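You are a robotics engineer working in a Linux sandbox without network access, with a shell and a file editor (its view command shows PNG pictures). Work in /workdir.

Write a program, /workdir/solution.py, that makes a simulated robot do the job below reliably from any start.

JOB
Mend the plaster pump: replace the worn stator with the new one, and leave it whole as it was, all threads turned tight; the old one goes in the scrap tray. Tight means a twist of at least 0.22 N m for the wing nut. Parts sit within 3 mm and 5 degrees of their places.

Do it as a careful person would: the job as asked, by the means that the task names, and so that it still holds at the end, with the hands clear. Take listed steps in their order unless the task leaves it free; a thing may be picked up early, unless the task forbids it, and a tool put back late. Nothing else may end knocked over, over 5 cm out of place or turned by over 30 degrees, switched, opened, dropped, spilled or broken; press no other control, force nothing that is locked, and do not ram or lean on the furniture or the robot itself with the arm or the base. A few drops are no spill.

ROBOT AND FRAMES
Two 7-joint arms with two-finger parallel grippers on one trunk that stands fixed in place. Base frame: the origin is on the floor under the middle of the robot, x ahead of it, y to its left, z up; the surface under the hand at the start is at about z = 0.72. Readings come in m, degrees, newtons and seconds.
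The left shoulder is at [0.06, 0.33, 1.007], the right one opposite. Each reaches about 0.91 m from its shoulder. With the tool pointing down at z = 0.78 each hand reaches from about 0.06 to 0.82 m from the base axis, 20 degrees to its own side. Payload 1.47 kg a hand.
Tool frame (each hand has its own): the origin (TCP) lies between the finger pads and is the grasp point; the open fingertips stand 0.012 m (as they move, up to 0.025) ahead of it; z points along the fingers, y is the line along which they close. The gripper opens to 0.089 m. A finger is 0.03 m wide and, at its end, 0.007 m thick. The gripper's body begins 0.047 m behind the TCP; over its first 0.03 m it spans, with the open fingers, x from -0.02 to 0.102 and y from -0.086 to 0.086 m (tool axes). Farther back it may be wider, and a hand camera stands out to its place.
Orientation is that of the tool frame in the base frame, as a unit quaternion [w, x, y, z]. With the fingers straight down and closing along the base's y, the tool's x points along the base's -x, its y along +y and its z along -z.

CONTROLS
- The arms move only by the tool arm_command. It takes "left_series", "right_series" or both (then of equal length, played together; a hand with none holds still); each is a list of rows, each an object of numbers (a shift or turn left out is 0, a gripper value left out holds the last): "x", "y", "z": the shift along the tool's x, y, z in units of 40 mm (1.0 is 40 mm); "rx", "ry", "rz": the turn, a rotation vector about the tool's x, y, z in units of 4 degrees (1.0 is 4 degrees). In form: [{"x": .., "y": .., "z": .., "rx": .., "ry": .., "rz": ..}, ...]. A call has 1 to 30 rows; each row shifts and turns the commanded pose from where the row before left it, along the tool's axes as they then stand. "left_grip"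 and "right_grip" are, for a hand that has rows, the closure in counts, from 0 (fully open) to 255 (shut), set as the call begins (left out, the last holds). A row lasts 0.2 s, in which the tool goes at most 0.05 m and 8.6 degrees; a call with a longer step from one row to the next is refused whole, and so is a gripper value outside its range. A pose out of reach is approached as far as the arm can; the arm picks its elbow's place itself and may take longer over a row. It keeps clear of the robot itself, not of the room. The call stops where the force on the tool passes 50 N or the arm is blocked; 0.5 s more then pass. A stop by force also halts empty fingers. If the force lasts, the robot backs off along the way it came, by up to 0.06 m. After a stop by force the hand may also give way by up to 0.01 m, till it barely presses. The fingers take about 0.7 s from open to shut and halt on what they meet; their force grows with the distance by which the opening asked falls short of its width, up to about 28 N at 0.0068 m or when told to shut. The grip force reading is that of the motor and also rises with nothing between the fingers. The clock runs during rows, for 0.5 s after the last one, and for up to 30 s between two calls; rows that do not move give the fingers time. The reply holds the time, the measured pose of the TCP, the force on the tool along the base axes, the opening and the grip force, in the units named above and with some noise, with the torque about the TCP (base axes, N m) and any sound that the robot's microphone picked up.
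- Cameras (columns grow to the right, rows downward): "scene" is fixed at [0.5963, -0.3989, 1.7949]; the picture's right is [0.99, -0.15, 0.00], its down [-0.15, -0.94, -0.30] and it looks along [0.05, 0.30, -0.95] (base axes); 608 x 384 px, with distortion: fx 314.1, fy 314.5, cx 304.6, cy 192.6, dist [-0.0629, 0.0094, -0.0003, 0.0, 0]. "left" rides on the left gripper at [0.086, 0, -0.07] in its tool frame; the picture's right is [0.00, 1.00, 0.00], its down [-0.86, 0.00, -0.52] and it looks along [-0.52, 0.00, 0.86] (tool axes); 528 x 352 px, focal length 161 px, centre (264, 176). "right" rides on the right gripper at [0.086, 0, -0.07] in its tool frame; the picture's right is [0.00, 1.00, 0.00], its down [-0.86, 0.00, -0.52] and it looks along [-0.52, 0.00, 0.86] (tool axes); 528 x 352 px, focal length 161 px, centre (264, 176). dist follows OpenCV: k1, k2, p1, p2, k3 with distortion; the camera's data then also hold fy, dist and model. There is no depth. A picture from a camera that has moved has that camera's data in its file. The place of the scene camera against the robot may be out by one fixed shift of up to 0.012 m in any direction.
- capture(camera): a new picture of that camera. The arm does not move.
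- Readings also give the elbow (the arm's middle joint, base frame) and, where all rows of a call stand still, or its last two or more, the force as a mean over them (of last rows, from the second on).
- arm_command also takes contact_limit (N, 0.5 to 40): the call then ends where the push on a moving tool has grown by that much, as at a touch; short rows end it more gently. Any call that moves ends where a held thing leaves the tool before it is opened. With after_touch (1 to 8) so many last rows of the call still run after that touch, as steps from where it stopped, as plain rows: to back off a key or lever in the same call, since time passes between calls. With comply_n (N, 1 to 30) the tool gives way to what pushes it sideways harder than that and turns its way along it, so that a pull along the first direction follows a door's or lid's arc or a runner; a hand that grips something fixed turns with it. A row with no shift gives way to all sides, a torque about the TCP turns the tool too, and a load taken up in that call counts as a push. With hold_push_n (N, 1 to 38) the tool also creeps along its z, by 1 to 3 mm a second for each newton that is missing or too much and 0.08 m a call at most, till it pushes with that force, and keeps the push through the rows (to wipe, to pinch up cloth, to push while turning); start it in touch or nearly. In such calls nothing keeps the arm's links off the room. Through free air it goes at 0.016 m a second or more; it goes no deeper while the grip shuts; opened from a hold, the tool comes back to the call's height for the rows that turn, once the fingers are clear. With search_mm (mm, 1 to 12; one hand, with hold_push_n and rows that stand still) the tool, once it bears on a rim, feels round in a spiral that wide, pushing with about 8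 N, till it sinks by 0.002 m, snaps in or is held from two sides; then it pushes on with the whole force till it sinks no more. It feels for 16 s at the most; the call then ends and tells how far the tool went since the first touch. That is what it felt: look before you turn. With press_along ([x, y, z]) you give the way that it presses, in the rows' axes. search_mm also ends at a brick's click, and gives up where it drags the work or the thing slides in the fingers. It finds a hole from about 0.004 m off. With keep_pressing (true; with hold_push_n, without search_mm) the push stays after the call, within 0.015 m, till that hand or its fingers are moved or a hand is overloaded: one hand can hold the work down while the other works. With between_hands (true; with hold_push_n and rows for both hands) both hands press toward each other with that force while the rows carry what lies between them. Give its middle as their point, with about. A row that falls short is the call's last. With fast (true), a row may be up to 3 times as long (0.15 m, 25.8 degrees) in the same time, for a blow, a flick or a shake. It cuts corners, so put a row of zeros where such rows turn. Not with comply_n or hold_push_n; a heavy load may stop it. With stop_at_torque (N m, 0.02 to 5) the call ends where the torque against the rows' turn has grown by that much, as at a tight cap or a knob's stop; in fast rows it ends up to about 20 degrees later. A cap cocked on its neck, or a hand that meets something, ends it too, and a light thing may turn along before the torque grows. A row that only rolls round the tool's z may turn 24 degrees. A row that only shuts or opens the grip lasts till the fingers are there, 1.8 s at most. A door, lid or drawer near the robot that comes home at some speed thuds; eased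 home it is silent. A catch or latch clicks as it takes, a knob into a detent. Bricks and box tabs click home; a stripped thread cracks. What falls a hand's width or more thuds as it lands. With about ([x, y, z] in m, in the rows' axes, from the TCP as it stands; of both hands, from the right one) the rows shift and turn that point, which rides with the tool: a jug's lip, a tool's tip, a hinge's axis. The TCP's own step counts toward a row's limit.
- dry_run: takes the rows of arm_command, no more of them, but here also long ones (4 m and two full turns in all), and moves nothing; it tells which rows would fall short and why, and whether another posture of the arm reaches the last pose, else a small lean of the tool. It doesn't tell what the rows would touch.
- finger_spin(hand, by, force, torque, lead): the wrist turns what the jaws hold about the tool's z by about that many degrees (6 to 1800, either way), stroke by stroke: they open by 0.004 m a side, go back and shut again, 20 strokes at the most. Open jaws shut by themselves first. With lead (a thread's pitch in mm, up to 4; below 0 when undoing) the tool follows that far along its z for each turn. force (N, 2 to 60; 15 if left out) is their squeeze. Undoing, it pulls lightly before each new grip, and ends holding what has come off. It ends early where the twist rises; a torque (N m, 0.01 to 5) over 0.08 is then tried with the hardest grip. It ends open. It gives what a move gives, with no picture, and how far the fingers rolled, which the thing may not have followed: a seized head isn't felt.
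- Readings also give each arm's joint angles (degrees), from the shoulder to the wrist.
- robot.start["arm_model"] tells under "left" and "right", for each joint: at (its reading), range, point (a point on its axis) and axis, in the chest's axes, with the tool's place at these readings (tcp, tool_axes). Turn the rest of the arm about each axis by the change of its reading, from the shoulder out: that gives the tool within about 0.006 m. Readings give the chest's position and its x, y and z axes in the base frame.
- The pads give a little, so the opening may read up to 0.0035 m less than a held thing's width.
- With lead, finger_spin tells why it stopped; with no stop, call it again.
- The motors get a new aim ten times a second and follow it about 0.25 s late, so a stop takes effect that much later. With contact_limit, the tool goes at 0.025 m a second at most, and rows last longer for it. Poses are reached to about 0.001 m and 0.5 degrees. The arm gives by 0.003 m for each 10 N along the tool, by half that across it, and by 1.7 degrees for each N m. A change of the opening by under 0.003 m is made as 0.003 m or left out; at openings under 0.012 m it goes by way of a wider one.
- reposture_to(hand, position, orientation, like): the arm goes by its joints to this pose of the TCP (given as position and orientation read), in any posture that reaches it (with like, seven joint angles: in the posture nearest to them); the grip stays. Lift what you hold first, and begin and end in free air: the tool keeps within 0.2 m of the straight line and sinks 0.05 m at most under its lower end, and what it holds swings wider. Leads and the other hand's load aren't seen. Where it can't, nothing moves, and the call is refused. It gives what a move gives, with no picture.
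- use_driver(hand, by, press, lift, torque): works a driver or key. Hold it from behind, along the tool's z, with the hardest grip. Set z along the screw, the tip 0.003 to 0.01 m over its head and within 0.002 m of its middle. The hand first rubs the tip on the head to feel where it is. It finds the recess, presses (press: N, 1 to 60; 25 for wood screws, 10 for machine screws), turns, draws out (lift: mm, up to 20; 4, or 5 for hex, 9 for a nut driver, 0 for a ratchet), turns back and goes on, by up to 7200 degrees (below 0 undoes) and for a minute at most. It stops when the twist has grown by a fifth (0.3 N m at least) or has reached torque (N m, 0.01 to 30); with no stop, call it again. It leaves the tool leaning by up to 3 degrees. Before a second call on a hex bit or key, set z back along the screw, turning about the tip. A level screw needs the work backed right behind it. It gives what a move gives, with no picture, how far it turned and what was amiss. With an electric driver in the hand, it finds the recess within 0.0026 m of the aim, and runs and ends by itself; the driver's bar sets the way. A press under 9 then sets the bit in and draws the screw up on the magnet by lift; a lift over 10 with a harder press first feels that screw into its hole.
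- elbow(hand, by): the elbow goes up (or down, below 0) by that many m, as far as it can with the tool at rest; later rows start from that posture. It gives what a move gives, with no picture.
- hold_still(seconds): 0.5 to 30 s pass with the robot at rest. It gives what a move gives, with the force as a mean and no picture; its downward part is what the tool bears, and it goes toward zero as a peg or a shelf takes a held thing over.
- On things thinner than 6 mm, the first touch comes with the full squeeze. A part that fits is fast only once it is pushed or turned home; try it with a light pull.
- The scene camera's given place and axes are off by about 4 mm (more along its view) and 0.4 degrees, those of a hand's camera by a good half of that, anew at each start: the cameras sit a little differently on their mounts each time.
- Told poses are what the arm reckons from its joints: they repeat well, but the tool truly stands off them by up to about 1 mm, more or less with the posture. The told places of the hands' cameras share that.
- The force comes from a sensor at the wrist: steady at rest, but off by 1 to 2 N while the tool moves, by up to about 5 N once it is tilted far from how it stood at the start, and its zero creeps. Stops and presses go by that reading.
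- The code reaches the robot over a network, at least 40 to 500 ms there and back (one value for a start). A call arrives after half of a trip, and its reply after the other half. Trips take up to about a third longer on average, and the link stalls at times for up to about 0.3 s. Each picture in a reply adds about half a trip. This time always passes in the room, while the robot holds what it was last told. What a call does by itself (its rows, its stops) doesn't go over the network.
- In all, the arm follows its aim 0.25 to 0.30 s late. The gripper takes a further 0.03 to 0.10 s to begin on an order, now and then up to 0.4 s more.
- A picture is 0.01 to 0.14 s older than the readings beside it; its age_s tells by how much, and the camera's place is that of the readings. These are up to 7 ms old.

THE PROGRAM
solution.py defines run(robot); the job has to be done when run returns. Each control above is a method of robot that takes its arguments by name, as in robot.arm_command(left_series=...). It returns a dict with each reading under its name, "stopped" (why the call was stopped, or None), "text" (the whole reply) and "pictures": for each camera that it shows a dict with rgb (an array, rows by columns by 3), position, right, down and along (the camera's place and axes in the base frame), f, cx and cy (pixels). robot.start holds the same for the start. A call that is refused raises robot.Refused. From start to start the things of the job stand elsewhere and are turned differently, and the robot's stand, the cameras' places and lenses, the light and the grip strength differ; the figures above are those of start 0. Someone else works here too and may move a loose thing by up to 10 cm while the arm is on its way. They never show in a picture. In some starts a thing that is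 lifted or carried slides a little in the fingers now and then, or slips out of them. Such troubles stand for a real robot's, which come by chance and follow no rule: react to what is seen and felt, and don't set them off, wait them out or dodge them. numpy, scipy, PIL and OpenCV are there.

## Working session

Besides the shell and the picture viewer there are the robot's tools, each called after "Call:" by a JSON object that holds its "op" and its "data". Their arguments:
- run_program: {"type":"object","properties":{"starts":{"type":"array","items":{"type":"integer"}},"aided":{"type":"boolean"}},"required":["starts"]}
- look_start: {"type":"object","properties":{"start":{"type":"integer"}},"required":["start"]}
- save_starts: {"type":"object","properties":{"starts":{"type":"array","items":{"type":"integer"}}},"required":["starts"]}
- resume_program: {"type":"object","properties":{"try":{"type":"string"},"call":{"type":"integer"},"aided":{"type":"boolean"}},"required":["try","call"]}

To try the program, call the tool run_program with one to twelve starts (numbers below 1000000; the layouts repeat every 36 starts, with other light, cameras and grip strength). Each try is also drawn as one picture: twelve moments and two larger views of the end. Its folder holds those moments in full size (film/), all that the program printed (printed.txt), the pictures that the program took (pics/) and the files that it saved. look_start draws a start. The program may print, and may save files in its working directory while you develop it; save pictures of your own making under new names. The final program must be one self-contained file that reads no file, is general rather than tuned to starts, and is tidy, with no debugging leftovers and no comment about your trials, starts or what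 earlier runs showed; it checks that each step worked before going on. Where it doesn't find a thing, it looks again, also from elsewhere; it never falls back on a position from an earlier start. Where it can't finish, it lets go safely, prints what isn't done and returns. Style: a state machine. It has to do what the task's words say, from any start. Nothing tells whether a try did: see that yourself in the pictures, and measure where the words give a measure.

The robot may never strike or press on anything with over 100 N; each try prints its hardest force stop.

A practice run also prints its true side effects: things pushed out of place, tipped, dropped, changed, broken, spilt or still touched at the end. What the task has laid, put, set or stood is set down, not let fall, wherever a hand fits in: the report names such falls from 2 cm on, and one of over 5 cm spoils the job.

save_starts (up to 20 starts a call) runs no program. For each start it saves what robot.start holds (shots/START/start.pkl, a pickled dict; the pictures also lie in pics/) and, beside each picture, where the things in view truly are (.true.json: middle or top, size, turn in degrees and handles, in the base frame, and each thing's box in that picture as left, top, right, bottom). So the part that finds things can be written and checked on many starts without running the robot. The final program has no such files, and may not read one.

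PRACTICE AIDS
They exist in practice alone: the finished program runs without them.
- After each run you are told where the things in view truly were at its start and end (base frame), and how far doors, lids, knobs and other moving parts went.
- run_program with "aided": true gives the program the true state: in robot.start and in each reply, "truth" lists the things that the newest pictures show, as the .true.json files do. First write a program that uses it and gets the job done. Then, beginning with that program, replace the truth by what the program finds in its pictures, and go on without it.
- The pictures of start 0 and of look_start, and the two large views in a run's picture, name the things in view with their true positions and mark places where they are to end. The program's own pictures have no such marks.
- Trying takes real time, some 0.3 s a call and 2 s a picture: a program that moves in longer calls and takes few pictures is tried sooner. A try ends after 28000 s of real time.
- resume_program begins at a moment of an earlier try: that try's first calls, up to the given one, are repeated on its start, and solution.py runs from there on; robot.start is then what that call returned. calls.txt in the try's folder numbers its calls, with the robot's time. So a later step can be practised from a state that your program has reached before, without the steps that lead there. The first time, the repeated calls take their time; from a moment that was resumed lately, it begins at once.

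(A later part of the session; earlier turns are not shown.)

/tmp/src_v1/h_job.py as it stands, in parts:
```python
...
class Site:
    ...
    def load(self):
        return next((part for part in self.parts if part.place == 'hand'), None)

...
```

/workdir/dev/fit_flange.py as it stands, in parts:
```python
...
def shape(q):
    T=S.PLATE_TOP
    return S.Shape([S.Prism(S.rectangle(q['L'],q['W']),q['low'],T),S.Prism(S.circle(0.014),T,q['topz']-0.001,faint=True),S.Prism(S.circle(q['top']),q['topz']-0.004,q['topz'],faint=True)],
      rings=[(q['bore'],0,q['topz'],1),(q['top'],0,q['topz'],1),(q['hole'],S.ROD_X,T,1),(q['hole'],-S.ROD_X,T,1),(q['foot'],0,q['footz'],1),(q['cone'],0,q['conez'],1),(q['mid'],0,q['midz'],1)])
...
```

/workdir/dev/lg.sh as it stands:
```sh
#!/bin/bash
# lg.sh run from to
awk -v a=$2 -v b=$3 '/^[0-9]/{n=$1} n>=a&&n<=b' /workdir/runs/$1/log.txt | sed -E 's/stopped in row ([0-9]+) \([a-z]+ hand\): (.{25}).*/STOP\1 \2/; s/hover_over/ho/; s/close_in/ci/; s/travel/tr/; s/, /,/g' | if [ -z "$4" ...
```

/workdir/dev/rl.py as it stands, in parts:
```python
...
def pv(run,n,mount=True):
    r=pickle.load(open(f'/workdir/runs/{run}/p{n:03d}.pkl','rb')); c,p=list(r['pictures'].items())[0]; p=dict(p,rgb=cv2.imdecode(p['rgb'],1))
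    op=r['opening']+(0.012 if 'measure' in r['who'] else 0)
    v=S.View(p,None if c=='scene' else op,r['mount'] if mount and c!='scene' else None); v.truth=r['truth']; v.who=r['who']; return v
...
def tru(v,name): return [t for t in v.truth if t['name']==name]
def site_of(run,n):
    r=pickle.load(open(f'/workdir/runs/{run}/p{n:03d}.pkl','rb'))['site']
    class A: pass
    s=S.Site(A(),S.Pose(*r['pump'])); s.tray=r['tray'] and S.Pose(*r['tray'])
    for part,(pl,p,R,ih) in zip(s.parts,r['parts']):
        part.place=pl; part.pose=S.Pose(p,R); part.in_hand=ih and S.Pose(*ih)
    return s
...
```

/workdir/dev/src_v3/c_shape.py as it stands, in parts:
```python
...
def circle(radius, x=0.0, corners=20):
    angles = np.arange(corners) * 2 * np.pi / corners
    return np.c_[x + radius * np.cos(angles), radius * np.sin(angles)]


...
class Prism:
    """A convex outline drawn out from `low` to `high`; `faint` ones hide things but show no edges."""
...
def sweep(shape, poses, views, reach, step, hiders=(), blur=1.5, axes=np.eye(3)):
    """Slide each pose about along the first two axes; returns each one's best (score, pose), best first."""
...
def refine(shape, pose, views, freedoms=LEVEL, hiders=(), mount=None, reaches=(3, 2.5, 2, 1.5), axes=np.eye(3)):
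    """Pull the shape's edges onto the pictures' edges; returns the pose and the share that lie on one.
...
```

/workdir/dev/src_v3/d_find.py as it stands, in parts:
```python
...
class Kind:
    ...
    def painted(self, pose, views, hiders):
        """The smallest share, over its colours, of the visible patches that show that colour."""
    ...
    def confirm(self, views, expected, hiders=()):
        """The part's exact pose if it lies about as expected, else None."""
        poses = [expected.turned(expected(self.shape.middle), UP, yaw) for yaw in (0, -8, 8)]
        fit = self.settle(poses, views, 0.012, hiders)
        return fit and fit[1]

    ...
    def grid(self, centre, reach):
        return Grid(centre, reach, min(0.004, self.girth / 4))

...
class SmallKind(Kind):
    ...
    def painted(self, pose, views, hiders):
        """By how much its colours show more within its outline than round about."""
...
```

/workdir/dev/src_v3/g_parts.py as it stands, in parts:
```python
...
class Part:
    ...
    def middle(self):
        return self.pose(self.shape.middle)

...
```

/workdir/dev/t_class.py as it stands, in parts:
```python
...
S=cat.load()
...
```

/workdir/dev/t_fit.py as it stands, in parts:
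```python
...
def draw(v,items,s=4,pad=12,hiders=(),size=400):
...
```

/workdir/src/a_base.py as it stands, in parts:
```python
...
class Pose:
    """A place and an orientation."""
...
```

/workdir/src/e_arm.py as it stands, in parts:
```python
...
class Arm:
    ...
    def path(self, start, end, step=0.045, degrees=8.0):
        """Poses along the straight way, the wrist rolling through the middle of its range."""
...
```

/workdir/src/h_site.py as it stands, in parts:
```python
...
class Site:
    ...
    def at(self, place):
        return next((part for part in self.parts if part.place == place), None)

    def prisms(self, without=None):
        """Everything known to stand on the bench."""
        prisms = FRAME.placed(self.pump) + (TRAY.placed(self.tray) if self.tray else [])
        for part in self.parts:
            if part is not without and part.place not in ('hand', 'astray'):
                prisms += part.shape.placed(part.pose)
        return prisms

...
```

View /workdir/runs/021_start32/film.png

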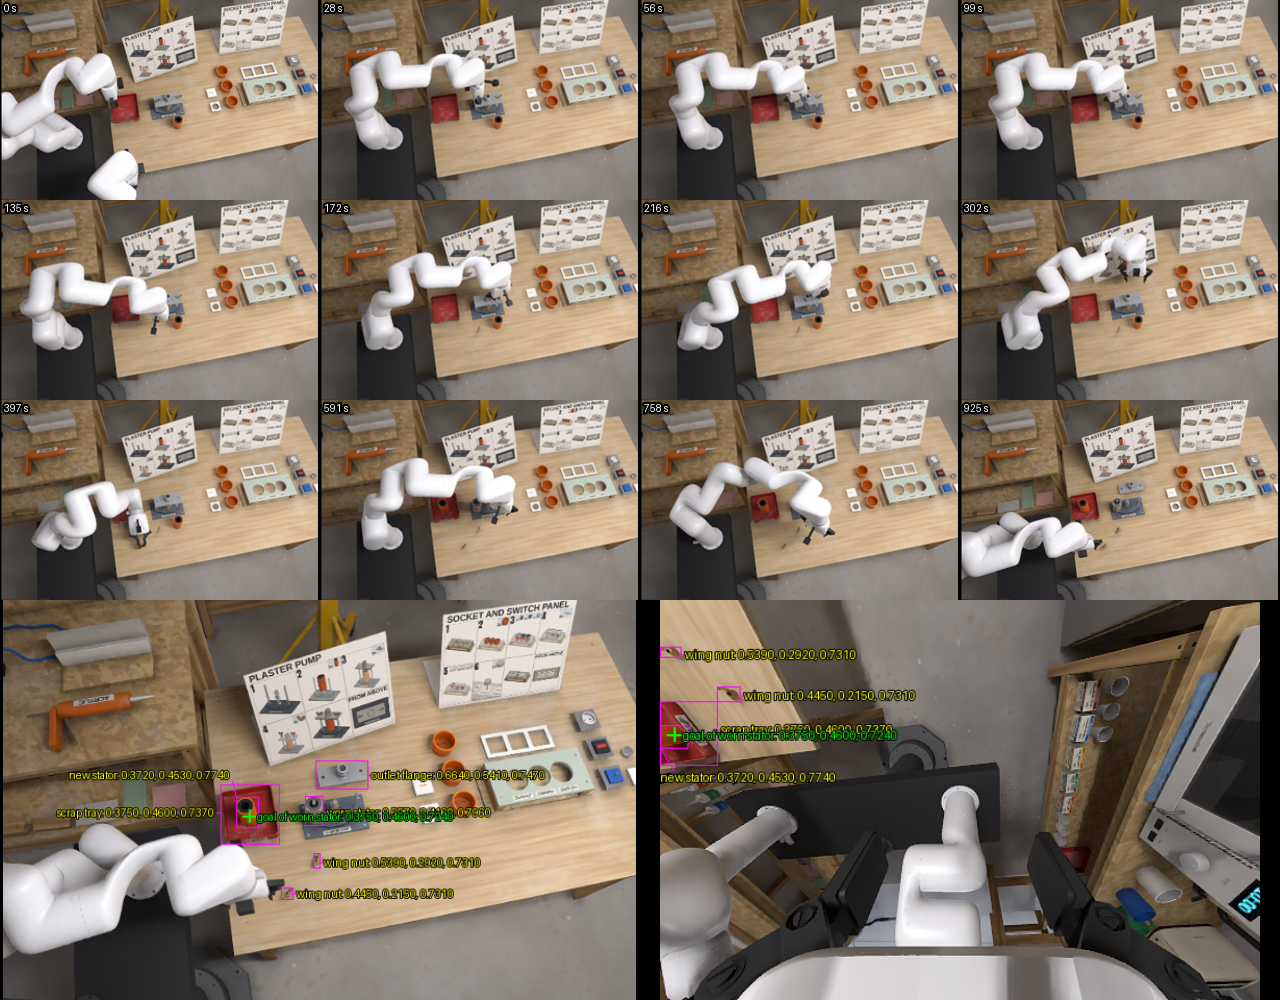

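```bash
cd /workdir; cat dev/t_search.py; grep -n "wing" runs/021_start27/log.txt | grep "#" | awk -F'#' '{print $2}' | uniq | sed -n '30,48p' | cut -c1-170; dev/lg.sh 021_start27 156 162 | cut -c1-200;  dev/lg.sh 021_start27 202 219 | cut -c1-150
```

```text
import sys; sys.path.insert(0,'/workdir/dev')
from rl import *
N={'flange':'outlet flange'}
def case(run,n0):
    ns=[x for x in scans(run) if x[0]>=n0][0]
    s=site_of(run,ns[0]); part=s.at('astray') or s.worn
    V=[pv(run,n) for n in ns]; s.bench=bench_of(run)
    T={tuple(t['centre']):t for v in V for t in tru(v,N.get(part.name,part.name))}
    return ns,s,part,V,T
def one(run,n0,show=None):
    ns,s,part,V,T=case(run,n0); k=part.kind
    near=np.mean([v.camera.p for v in V],0); t0=time.time(); old=s.tray; mv=s.update_tray(V)
    p=s.search(part,V,near,0.3); pr=s.prisms(part); res='none'; dt=time.time()-t0
    if p:
        m=S.refine(k.shape,p,V,S.FREE,pr,reaches=(1.5,))[1]; s2=S.sweep(k.shape,[p],V,0,0.0015,pr,blur=0.7)[0][0]
        res='%s m%.2f s%.2f p%.2f tilt%.0f err%.0f'%(p(k.shape.middle).round(3),m,s2,k.painted(p,V,pr),np.degrees(np.arccos(np.clip(p.R[2,2],-1,1))),1e3*min([np.linalg.norm(p(k.shape.middle)-c) for c in T]+[9]))
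    print(run,ns[0],part.name,near[:2].round(2),[(t['centre'],t['tilt']) for t in T.values()],'->',res,'tray moved %.0f'%(1e3*S.apart(old.p,s.tray.p)) if mv else '','%.0fs'%dt,[('%.2f'%w,round(q[2]-0.72,3).item(),int(1e3*min(S.apart(q,c) for c in list(T)+[(9,9)]))) for w,q in []] if '-v' in sys.argv else '',flush=True)
    if show is not None:
        for v in V:
            if p: show.append(draw(v,[(k.shape,p)],hiders=pr,size=260,pad=25))
            elif T: show.append(draw(v,[(k.shape,S.Pose(np.array(list(T)[0])-k.shape.middle))],size=260,pad=35,hiders=k.shape.placed(S.Pose(np.array(list(T)[0])-k.shape.middle+(0,0,0.02)))))
    return p
if __name__=='__main__':
    ims=[]
    for a in [a for a in sys.argv[1:] if ':' in a]:
        r,n=a.split(':'); one(r if '_' in r else '019_start'+r,int(n),ims)
    cv2.imwrite('/tmp/a.png',grid(ims,6))
 {'wing ': [([0.568, 0.24, 0.731], -60.0, 0), ([0.623, 0.365, 0.873], -77.0, 0)]}
 {'wing ': [([0.568, 0.24, 0.731], -60.0, 0), ([0.623, 0.365, 0.874], 104.0, 0)]}
 {'wing ': [([0.568, 0.24, 0.731], -60.0, 0), ([0.623, 0.365, 0.875], -76.0, 0)]}
 {'wing ': [([0.568, 0.24, 0.731], -60.0, 0), ([0.623, 0.365, 0.875], 104.0, 1)]}
 {'wing ': [([0.568, 0.24, 0.731], -60.0, 0), ([0.624, 0.364, 0.887], 104.0, 0)]}
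 {'wing ': [([0.568, 0.24, 0.731], -60.0, 0), ([0.668, 0.241, 0.777], -29.0, 1)]}
 {'wing ': [([0.568, 0.24, 0.731], -60.0, 0), ([0.668, 0.24, 0.762], -29.0, 0)]}
 {'wing ': [([0.568, 0.24, 0.731], -60.0, 0), ([0.667, 0.241, 0.761], -29.0, 0)]}
 {'wing ': [([0.568, 0.24, 0.731], -60.0, 0), ([0.667, 0.241, 0.732], -29.0, 0)]}
 {'wing ': [([0.568, 0.24, 0.731], -60.0, 0), ([0.666, 0.239, 0.731], -29.0, 0)]}
 {'outle': [([0.531, 0.271, 0.748], 10.0, 3)], 'wing ': [([0.577, 0.235, 0.728], -28.0, 90), ([0.666, 0.239, 0.731], -29.0, 0)]}
 {'outle': [([0.532, 0.272, 0.749], 10.0, 3)], 'wing ': [([0.579, 0.236, 0.728], -24.0, 104), ([0.666, 0.239, 0.731], -29.0, 0)]}
 {'outle': [([0.532, 0.272, 0.779], 10.0, 2)], 'wing ': [([0.577, 0.235, 0.728], -28.0, 90), ([0.666, 0.239, 0.731], -29.0, 0)]}
 {'outle': [([0.53, 0.247, 0.747], 10.0, 0)], 'wing ': [([0.608, 0.119, 0.728], 54.0, 90), ([0.666, 0.239, 0.731], -29.0, 0)]}
 {'wing ': [([0.609, 0.118, 0.728], 52.0, 90), ([0.666, 0.239, 0.731], -29.0, 0)]}
 {'wing ': [([0.609, 0.118, 0.758], 52.0, 90), ([0.666, 0.239, 0.731], -29.0, 0)]}
 {'wing ': [([0.566, 0.241, 0.773], -91.0, 90), ([0.666, 0.239, 0.731], -29.0, 0)]}
 {'wing ': [([0.566, 0.241, 0.758], -91.0, 90), ([0.666, 0.239, 0.731], -29.0, 0)]}
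 {'wing ': [([0.567, 0.242, 0.758], -91.0, 90), ([0.666, 0.239, 0.731], -29.0, 0)]}
156 t431 fit_flange/fit/pick/ci r13 [0.5315,0.2719,0.7761] h-60.3 l0 F [0.3,0.0,0.5] T-0.01 o0.0560   
157 t432 fit_flange/fit/pick/take/jaws r2 [0.5317,0.2719,0.7765] h-60.3 l0 F [0.3,0.0,0.9] T-0.01 o0.0325   
      # {'outle': [([0.532,0.272,0.749],10.0,3)],'wing ': [([0.579,0.236,0.728],-24.0,104),([0.666,0.239,0.731],-29.0,0)]}
158 t434 fit_flange/fit/pick/feel r7 [0.5321,0.2715,0.8068] h-60.2 l0 F [-0.4,-0.1,-2.3] T-0.01 o0.0319   
      # {'outle': [([0.532,0.272,0.779],10.0,2)],'wing ': [([0.577,0.235,0.728],-28.0,90),([0.666,0.239,0.731],-29.0,0)]}
!!! inject flange 3 11
159 t441 fit_flange/fit/park/put_down/tr r11 [0.5056,0.23,0.8761] h-64.5 l1 F [-0.1,-0.2,0.5] T-0.02 o0.0000  INJECTED DROP 
      # {'outle': [([0.53,0.247,0.747],10.0,0)],'wing ': [([0.608,0.119,0.728],54.0,90),([0.666,0.239,0.731],-29.0,0)]}
!!! fit_flange: the part slipped out of the fingers
160 t442 recover/release/jaws r2 [0.5056,0.23,0.8761] h-64.5 l1 F [-0.1,-0.2,0.5] T-0.01 o0.0239   
161 t443 recover/back_off r3 [0.5047,0.2301,0.9161] h-64.4 l1 F [-0.4,-0.1,0.6] T-0.01 o0.0239   
162 t447 retrieve/find/scan/tr r14 [0.5057,0.2292,0.9699] h-132.7 l0 F [0.1,-0.1,0.8] T0.00 o0.0239   
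202 start_nut/pick/ci/look PIC
!!! start_nut: the wing nut is not where it was
203 t546 recover/back_off r3 [0.5218,0.2374,0.8574] h-60.0 l0 F [-0.1,0.1,0.2] T-0.03 o0.0864   
204 t550 retrieve/find/scan/tr r15 [0.5225,0.2378,0.9699] h-130.9 l0 F [-0.1,0.1,0.2] T-0.01 o0.0864   
205 t551 retrieve/find/scan/jaws r2 [0.5225,0.2378,0.9699] h-130.9 l0 F [0.1,0.1,0.5] T-0.01 o0.0864   
206 retrieve/find/scan/look PIC
207 t553 retrieve/find/scan/roll r6 [0.5224,0.2374,0.9701] h-10.7 l0 F [0.4,0.2,0.2] T-0.02 o0.0864   
208 retrieve/find/scan/look PIC
209 t555 retrieve/find/scan/roll r6 [0.5227,0.2373,0.9701] h109.0 l0 F [0.1,0.1,0.4] T-0.02 o0.0864   
210 retrieve/find/scan/look PIC
211 t584 retrieve/find/scan/tr r8 [0.6213,0.1113,0.97] h99.0 l0 F [-0.1,0.2,1.0] T-0.02 o0.0864   
212 t585 retrieve/find/scan/jaws r2 [0.6211,0.1116,0.9698] h99.0 l0 F [-0.2,0.4,0.5] T-0.02 o0.0864   
213 retrieve/find/scan/look PIC
214 t588 retrieve/find/scan/roll r6 [0.621,0.1116,0.9691] h-21.3 l0 F [0.1,0.3,0.3] T-0.02 o0.0864   
215 retrieve/find/scan/look PIC
216 t590 retrieve/find/scan/roll r6 [0.6208,0.1108,0.9694] h-141.6 l0 F [0.3,0.2,0.5] T-0.03 o0.0864   
217 retrieve/find/scan/look PIC
218 t620 retrieve/pick/ci/tr r26 [0.5669,0.1492,0.7903] h-36.1 l45 F [0.0,0.7,0.4] T-0.08 o0.0864   
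219 retrieve/pick/ci/look PIC
!!! retrieve: the wing nut is not where it was
```

```bash
cd /workdir; cat > dev/t_conf.py <<'EOF'
import sys; sys.path.insert(0,'/workdir/dev')
from rl import *
N={'flange':'outlet flange'}
ims=[]
for a in sys.argv[1:]:
    run,n=a.split(':'); n=int(n); s=site_of(run,n); v=pv(run,n); part=s.at('astray'); k=part.kind; pr=s.prisms(part)
    T=[t for t in tru(v,N.get(part.name,part.name))]; T=min(T,key=lambda t:np.linalg.norm(np.array(t['centre'])-part.middle),default=None)
    p=k.confirm([v],part.pose,pr)
    q,m=S.refine(k.shape,part.pose,[v],S.LEVEL,pr)
    print(a,part.name,'belief',part.middle.round(3),'yaw %.0f tilt %.0f'%(part.pose.yaw,np.degrees(np.arccos(np.clip(part.pose.R[2,2],-1,1)))),'truth',T and (T['centre'],T['yaw'],T['tilt']),'->',p and (p(k.shape.middle).round(3),round(p.yaw)),'m%.2f s%.2f p%.2f'%(m,S.sweep(k.shape,[q],[v],0,0.0015,pr,blur=0.7)[0][0],k.painted(q,[v],pr)))
    ims.append(draw(v,[(k.shape,p or part.pose)],hiders=pr,size=300,pad=25))
    ims.append(draw(v,[(k.shape,p or part.pose)],hiders=[S.Prism(S.circle(0.05),-0.0,0.05,S.Pose(v.camera.p+0.1*(part.middle-v.camera.p)-(0,0,0.025)))],size=300,pad=25))
cv2.imwrite('/tmp/a.png',grid(ims,6))
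EOF
cat dev/t_fit.py | head -30; cd dev; OMP_NUM_THREADS=1 python3 t_conf.py 021_start27:219 021_start27:229 021_start27:259 021_start27:273 021_start27:308 021_start25:256 021_start25:287 021_start32:113 021_start31:193
```

```text
import sys; sys.path.insert(0,'/workdir/dev')
from t_class import *
import time
def draw(v,items,s=4,pad=12,hiders=(),size=400):
    P=np.concatenate([v.project(p(sh.corners)) for sh,p in items]); c=(P.max(0)+P.min(0))/2; h=min(200,(P.max(0)-P.min(0)).max()/2+pad); s=size/(2*h)
    M=np.array([[s,0,size/2-s*c[0]],[0,s,size/2-s*c[1]]]); im=cv2.warpAffine(v.rgb[:,:,::-1].astype(np.uint8),M,(size,size),flags=cv2.INTER_CUBIC)
    for sh,p in items:
        i,px,n=sh.edges(p,v,hiders)
        if len(i)==0: continue
        o,ct=S.find_edges(v,px,n,1.5)
        for q,oo,cc in zip(px,o,ct): cv2.circle(im,tuple(np.rint((q*s+M[:,2])*8).astype(int)),8,(0,255,0) if cc>0.06 and abs(oo)<1 else (0,0,255),-1,cv2.LINE_AA,3)
    return im
TR={1:(0.65761,-0.21213,-45),2:(0.515,0.465,0),6:(0.69296,-0.24749,-45),23:(0.665,0.365,0)}
if __name__=='__main__':
    ims=[]
    for st,t in TR.items():
        for names in (['s0','s1','s2'],['c0','c1','c2'],['c0','c1'],['s0','s1','s2','c0','c1','c2']):
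            V=[pk(f'runs/015_start{st}/{n}.pkl') for n in names]; t0=time.time()
            sc,p=S.sweep(S.PUMP,[S.Pose.upright((t[0]+0.008,t[1]-0.011),0.72,t[2]+d) for d in (-10,-6,-2,2,6,10)],V,0.02,0.003)[0]
            m=np.zeros(6); p,q=S.refine(S.PUMP,p,V,mount=m,reaches=(6,5,4,3,2.5,2,1.5,1.5))
            print(st,names,'%.2f %.2f'%(sc,q),np.round((p.p[:2]-t[:2])*1e3,2),'%.2f'%(p.yaw-t[2]),np.round(m[:3]*1e3,1),np.round(np.degrees(m[3:]),2),'%.1fs'%(time.time()-t0))
        ims+=[draw(V[k],[(S.PUMP,p)]) for k in (1,3,4,5)]
    cv2.imwrite('/tmp/a.png',grid(ims,4))
021_start27:219 wing nut belief [0.61  0.118 0.728] yaw -126 tilt 90 truth ([0.608, 0.119, 0.728], 54.0, 90) -> None m0.82 s0.33 p0.93
021_start27:229 wing nut belief [0.61  0.118 0.728] yaw -125 tilt 90 truth ([0.608, 0.119, 0.728], 54.0, 90) -> None m0.83 s0.30 p0.98
021_start27:259 wing nut belief [0.568 0.242 0.728] yaw 88 tilt 90 truth ([0.567, 0.242, 0.728], -91.0, 90) -> (array([0.568, 0.242, 0.728]), 94) m0.68 s0.37 p1.79
021_start27:273 wing nut belief [0.569 0.237 0.728] yaw 92 tilt 90 truth ([0.568, 0.237, 0.728], -89.0, 90) -> (array([0.569, 0.237, 0.728]), 98) m0.74 s0.38 p1.80
021_start27:308 wing nut belief [0.574 0.246 0.728] yaw 99 tilt 90 truth ([0.577, 0.244, 0.728], -88.0, 120) -> None m0.54 s0.04 p1.19
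021_start25:256 wing nut belief [ 0.609 -0.202  0.732] yaw 169 tilt 0 truth ([0.609, -0.201, 0.731], -11.0, 0) -> None m0.81 s0.39 p0.03
021_start25:287 wing nut belief [ 0.645 -0.043  0.728] yaw -23 tilt 90 truth ([0.609, -0.201, 0.731], -11.0, 0) -> None m0.46 s0.13 p0.37
021_start32:113 wing nut belief [0.46  0.289 0.728] yaw 61 tilt 90 truth ([0.462, 0.288, 0.728], 60.0, 90) -> (array([0.461, 0.289, 0.728]), 69) m0.73 s0.40 p1.72
021_start31:193 wing nut belief [0.614 0.089 0.732] yaw -60 tilt 0 truth ([0.605, 0.075, 0.731], -75.0, 0) -> None m0.12 s0.07 p-0.49
```

View /tmp/a.png

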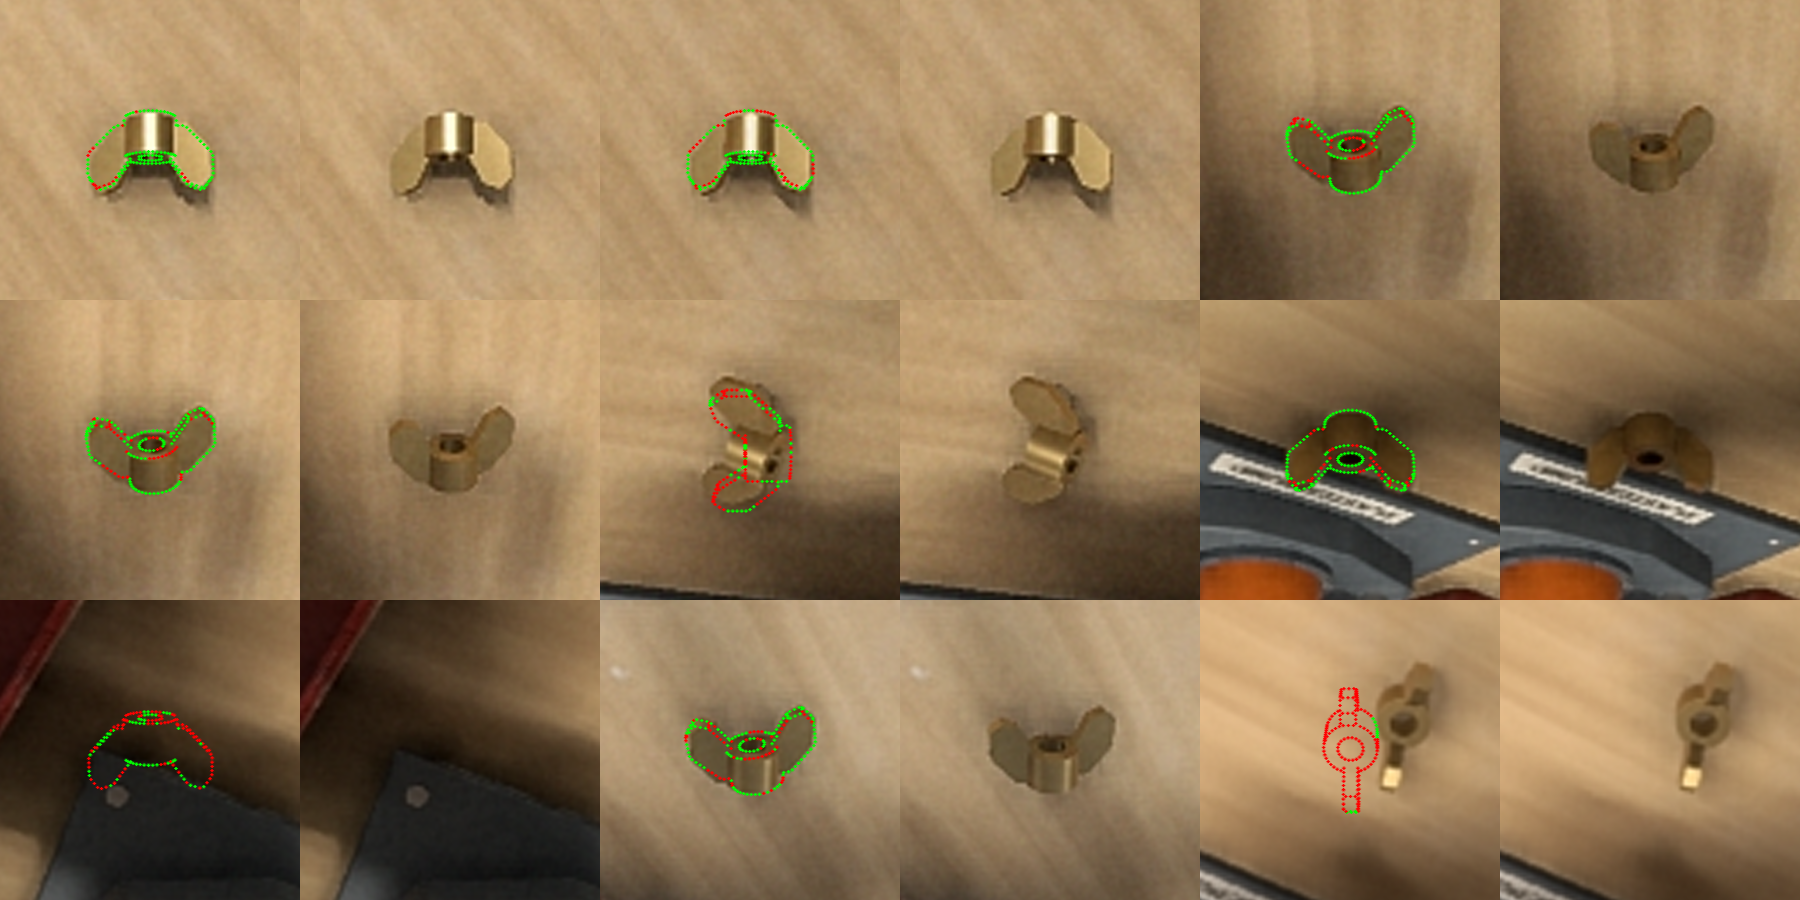

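```bash
cd /workdir; python3 - <<'EOF'
import pickle,numpy as np
s=pickle.load(open('runs/021_start28/start.pkl','rb'))
m=s['arm_model']['right']
print(type(m)); 
import pprint; pprint.pprint(m,width=170,compact=True)
EOF
```

```text
<class 'dict'>
{'at': [61.21, -42.55, -22.45, 118.04, -15.28, 101.96, -138.95],
 'axis': [[0.0, 0.0, 1.0], [-0.8764, 0.4817, 0.0], [-0.3257, -0.5926, 0.7367], [-0.6744, 0.6917, 0.2582], [0.7379, 0.6429, 0.2053], [-0.6569, 0.754, 0.0003],
          [-0.0016, -0.001, -1.0]],
 'point': [[0.06, -0.33, 0.0], [0.06, -0.33, 0.0], [-0.0354, -0.5036, 0.2158], [-0.0007, -0.482, 0.2487], [0.254, -0.2873, 0.3921], [0.254, -0.2873, 0.3921],
           [0.3111, -0.2375, 0.295]],
 'range': [[-175.0, 175.0], [-116.0, 118.0], [-175.0, 175.0], [-3.0, 181.0], [-175.0, 175.0], [-95.0, 178.0], [-175.0, 175.0]],
 'slides': [False, False, False, False, False, False, False],
 'tcp': [0.3108, -0.2376, 0.1452],
 'tool_axes': [[-1.0, -0.0003, 0.0016], [-0.0003, 1.0, -0.001], [-0.0016, -0.001, -1.0]]}
```

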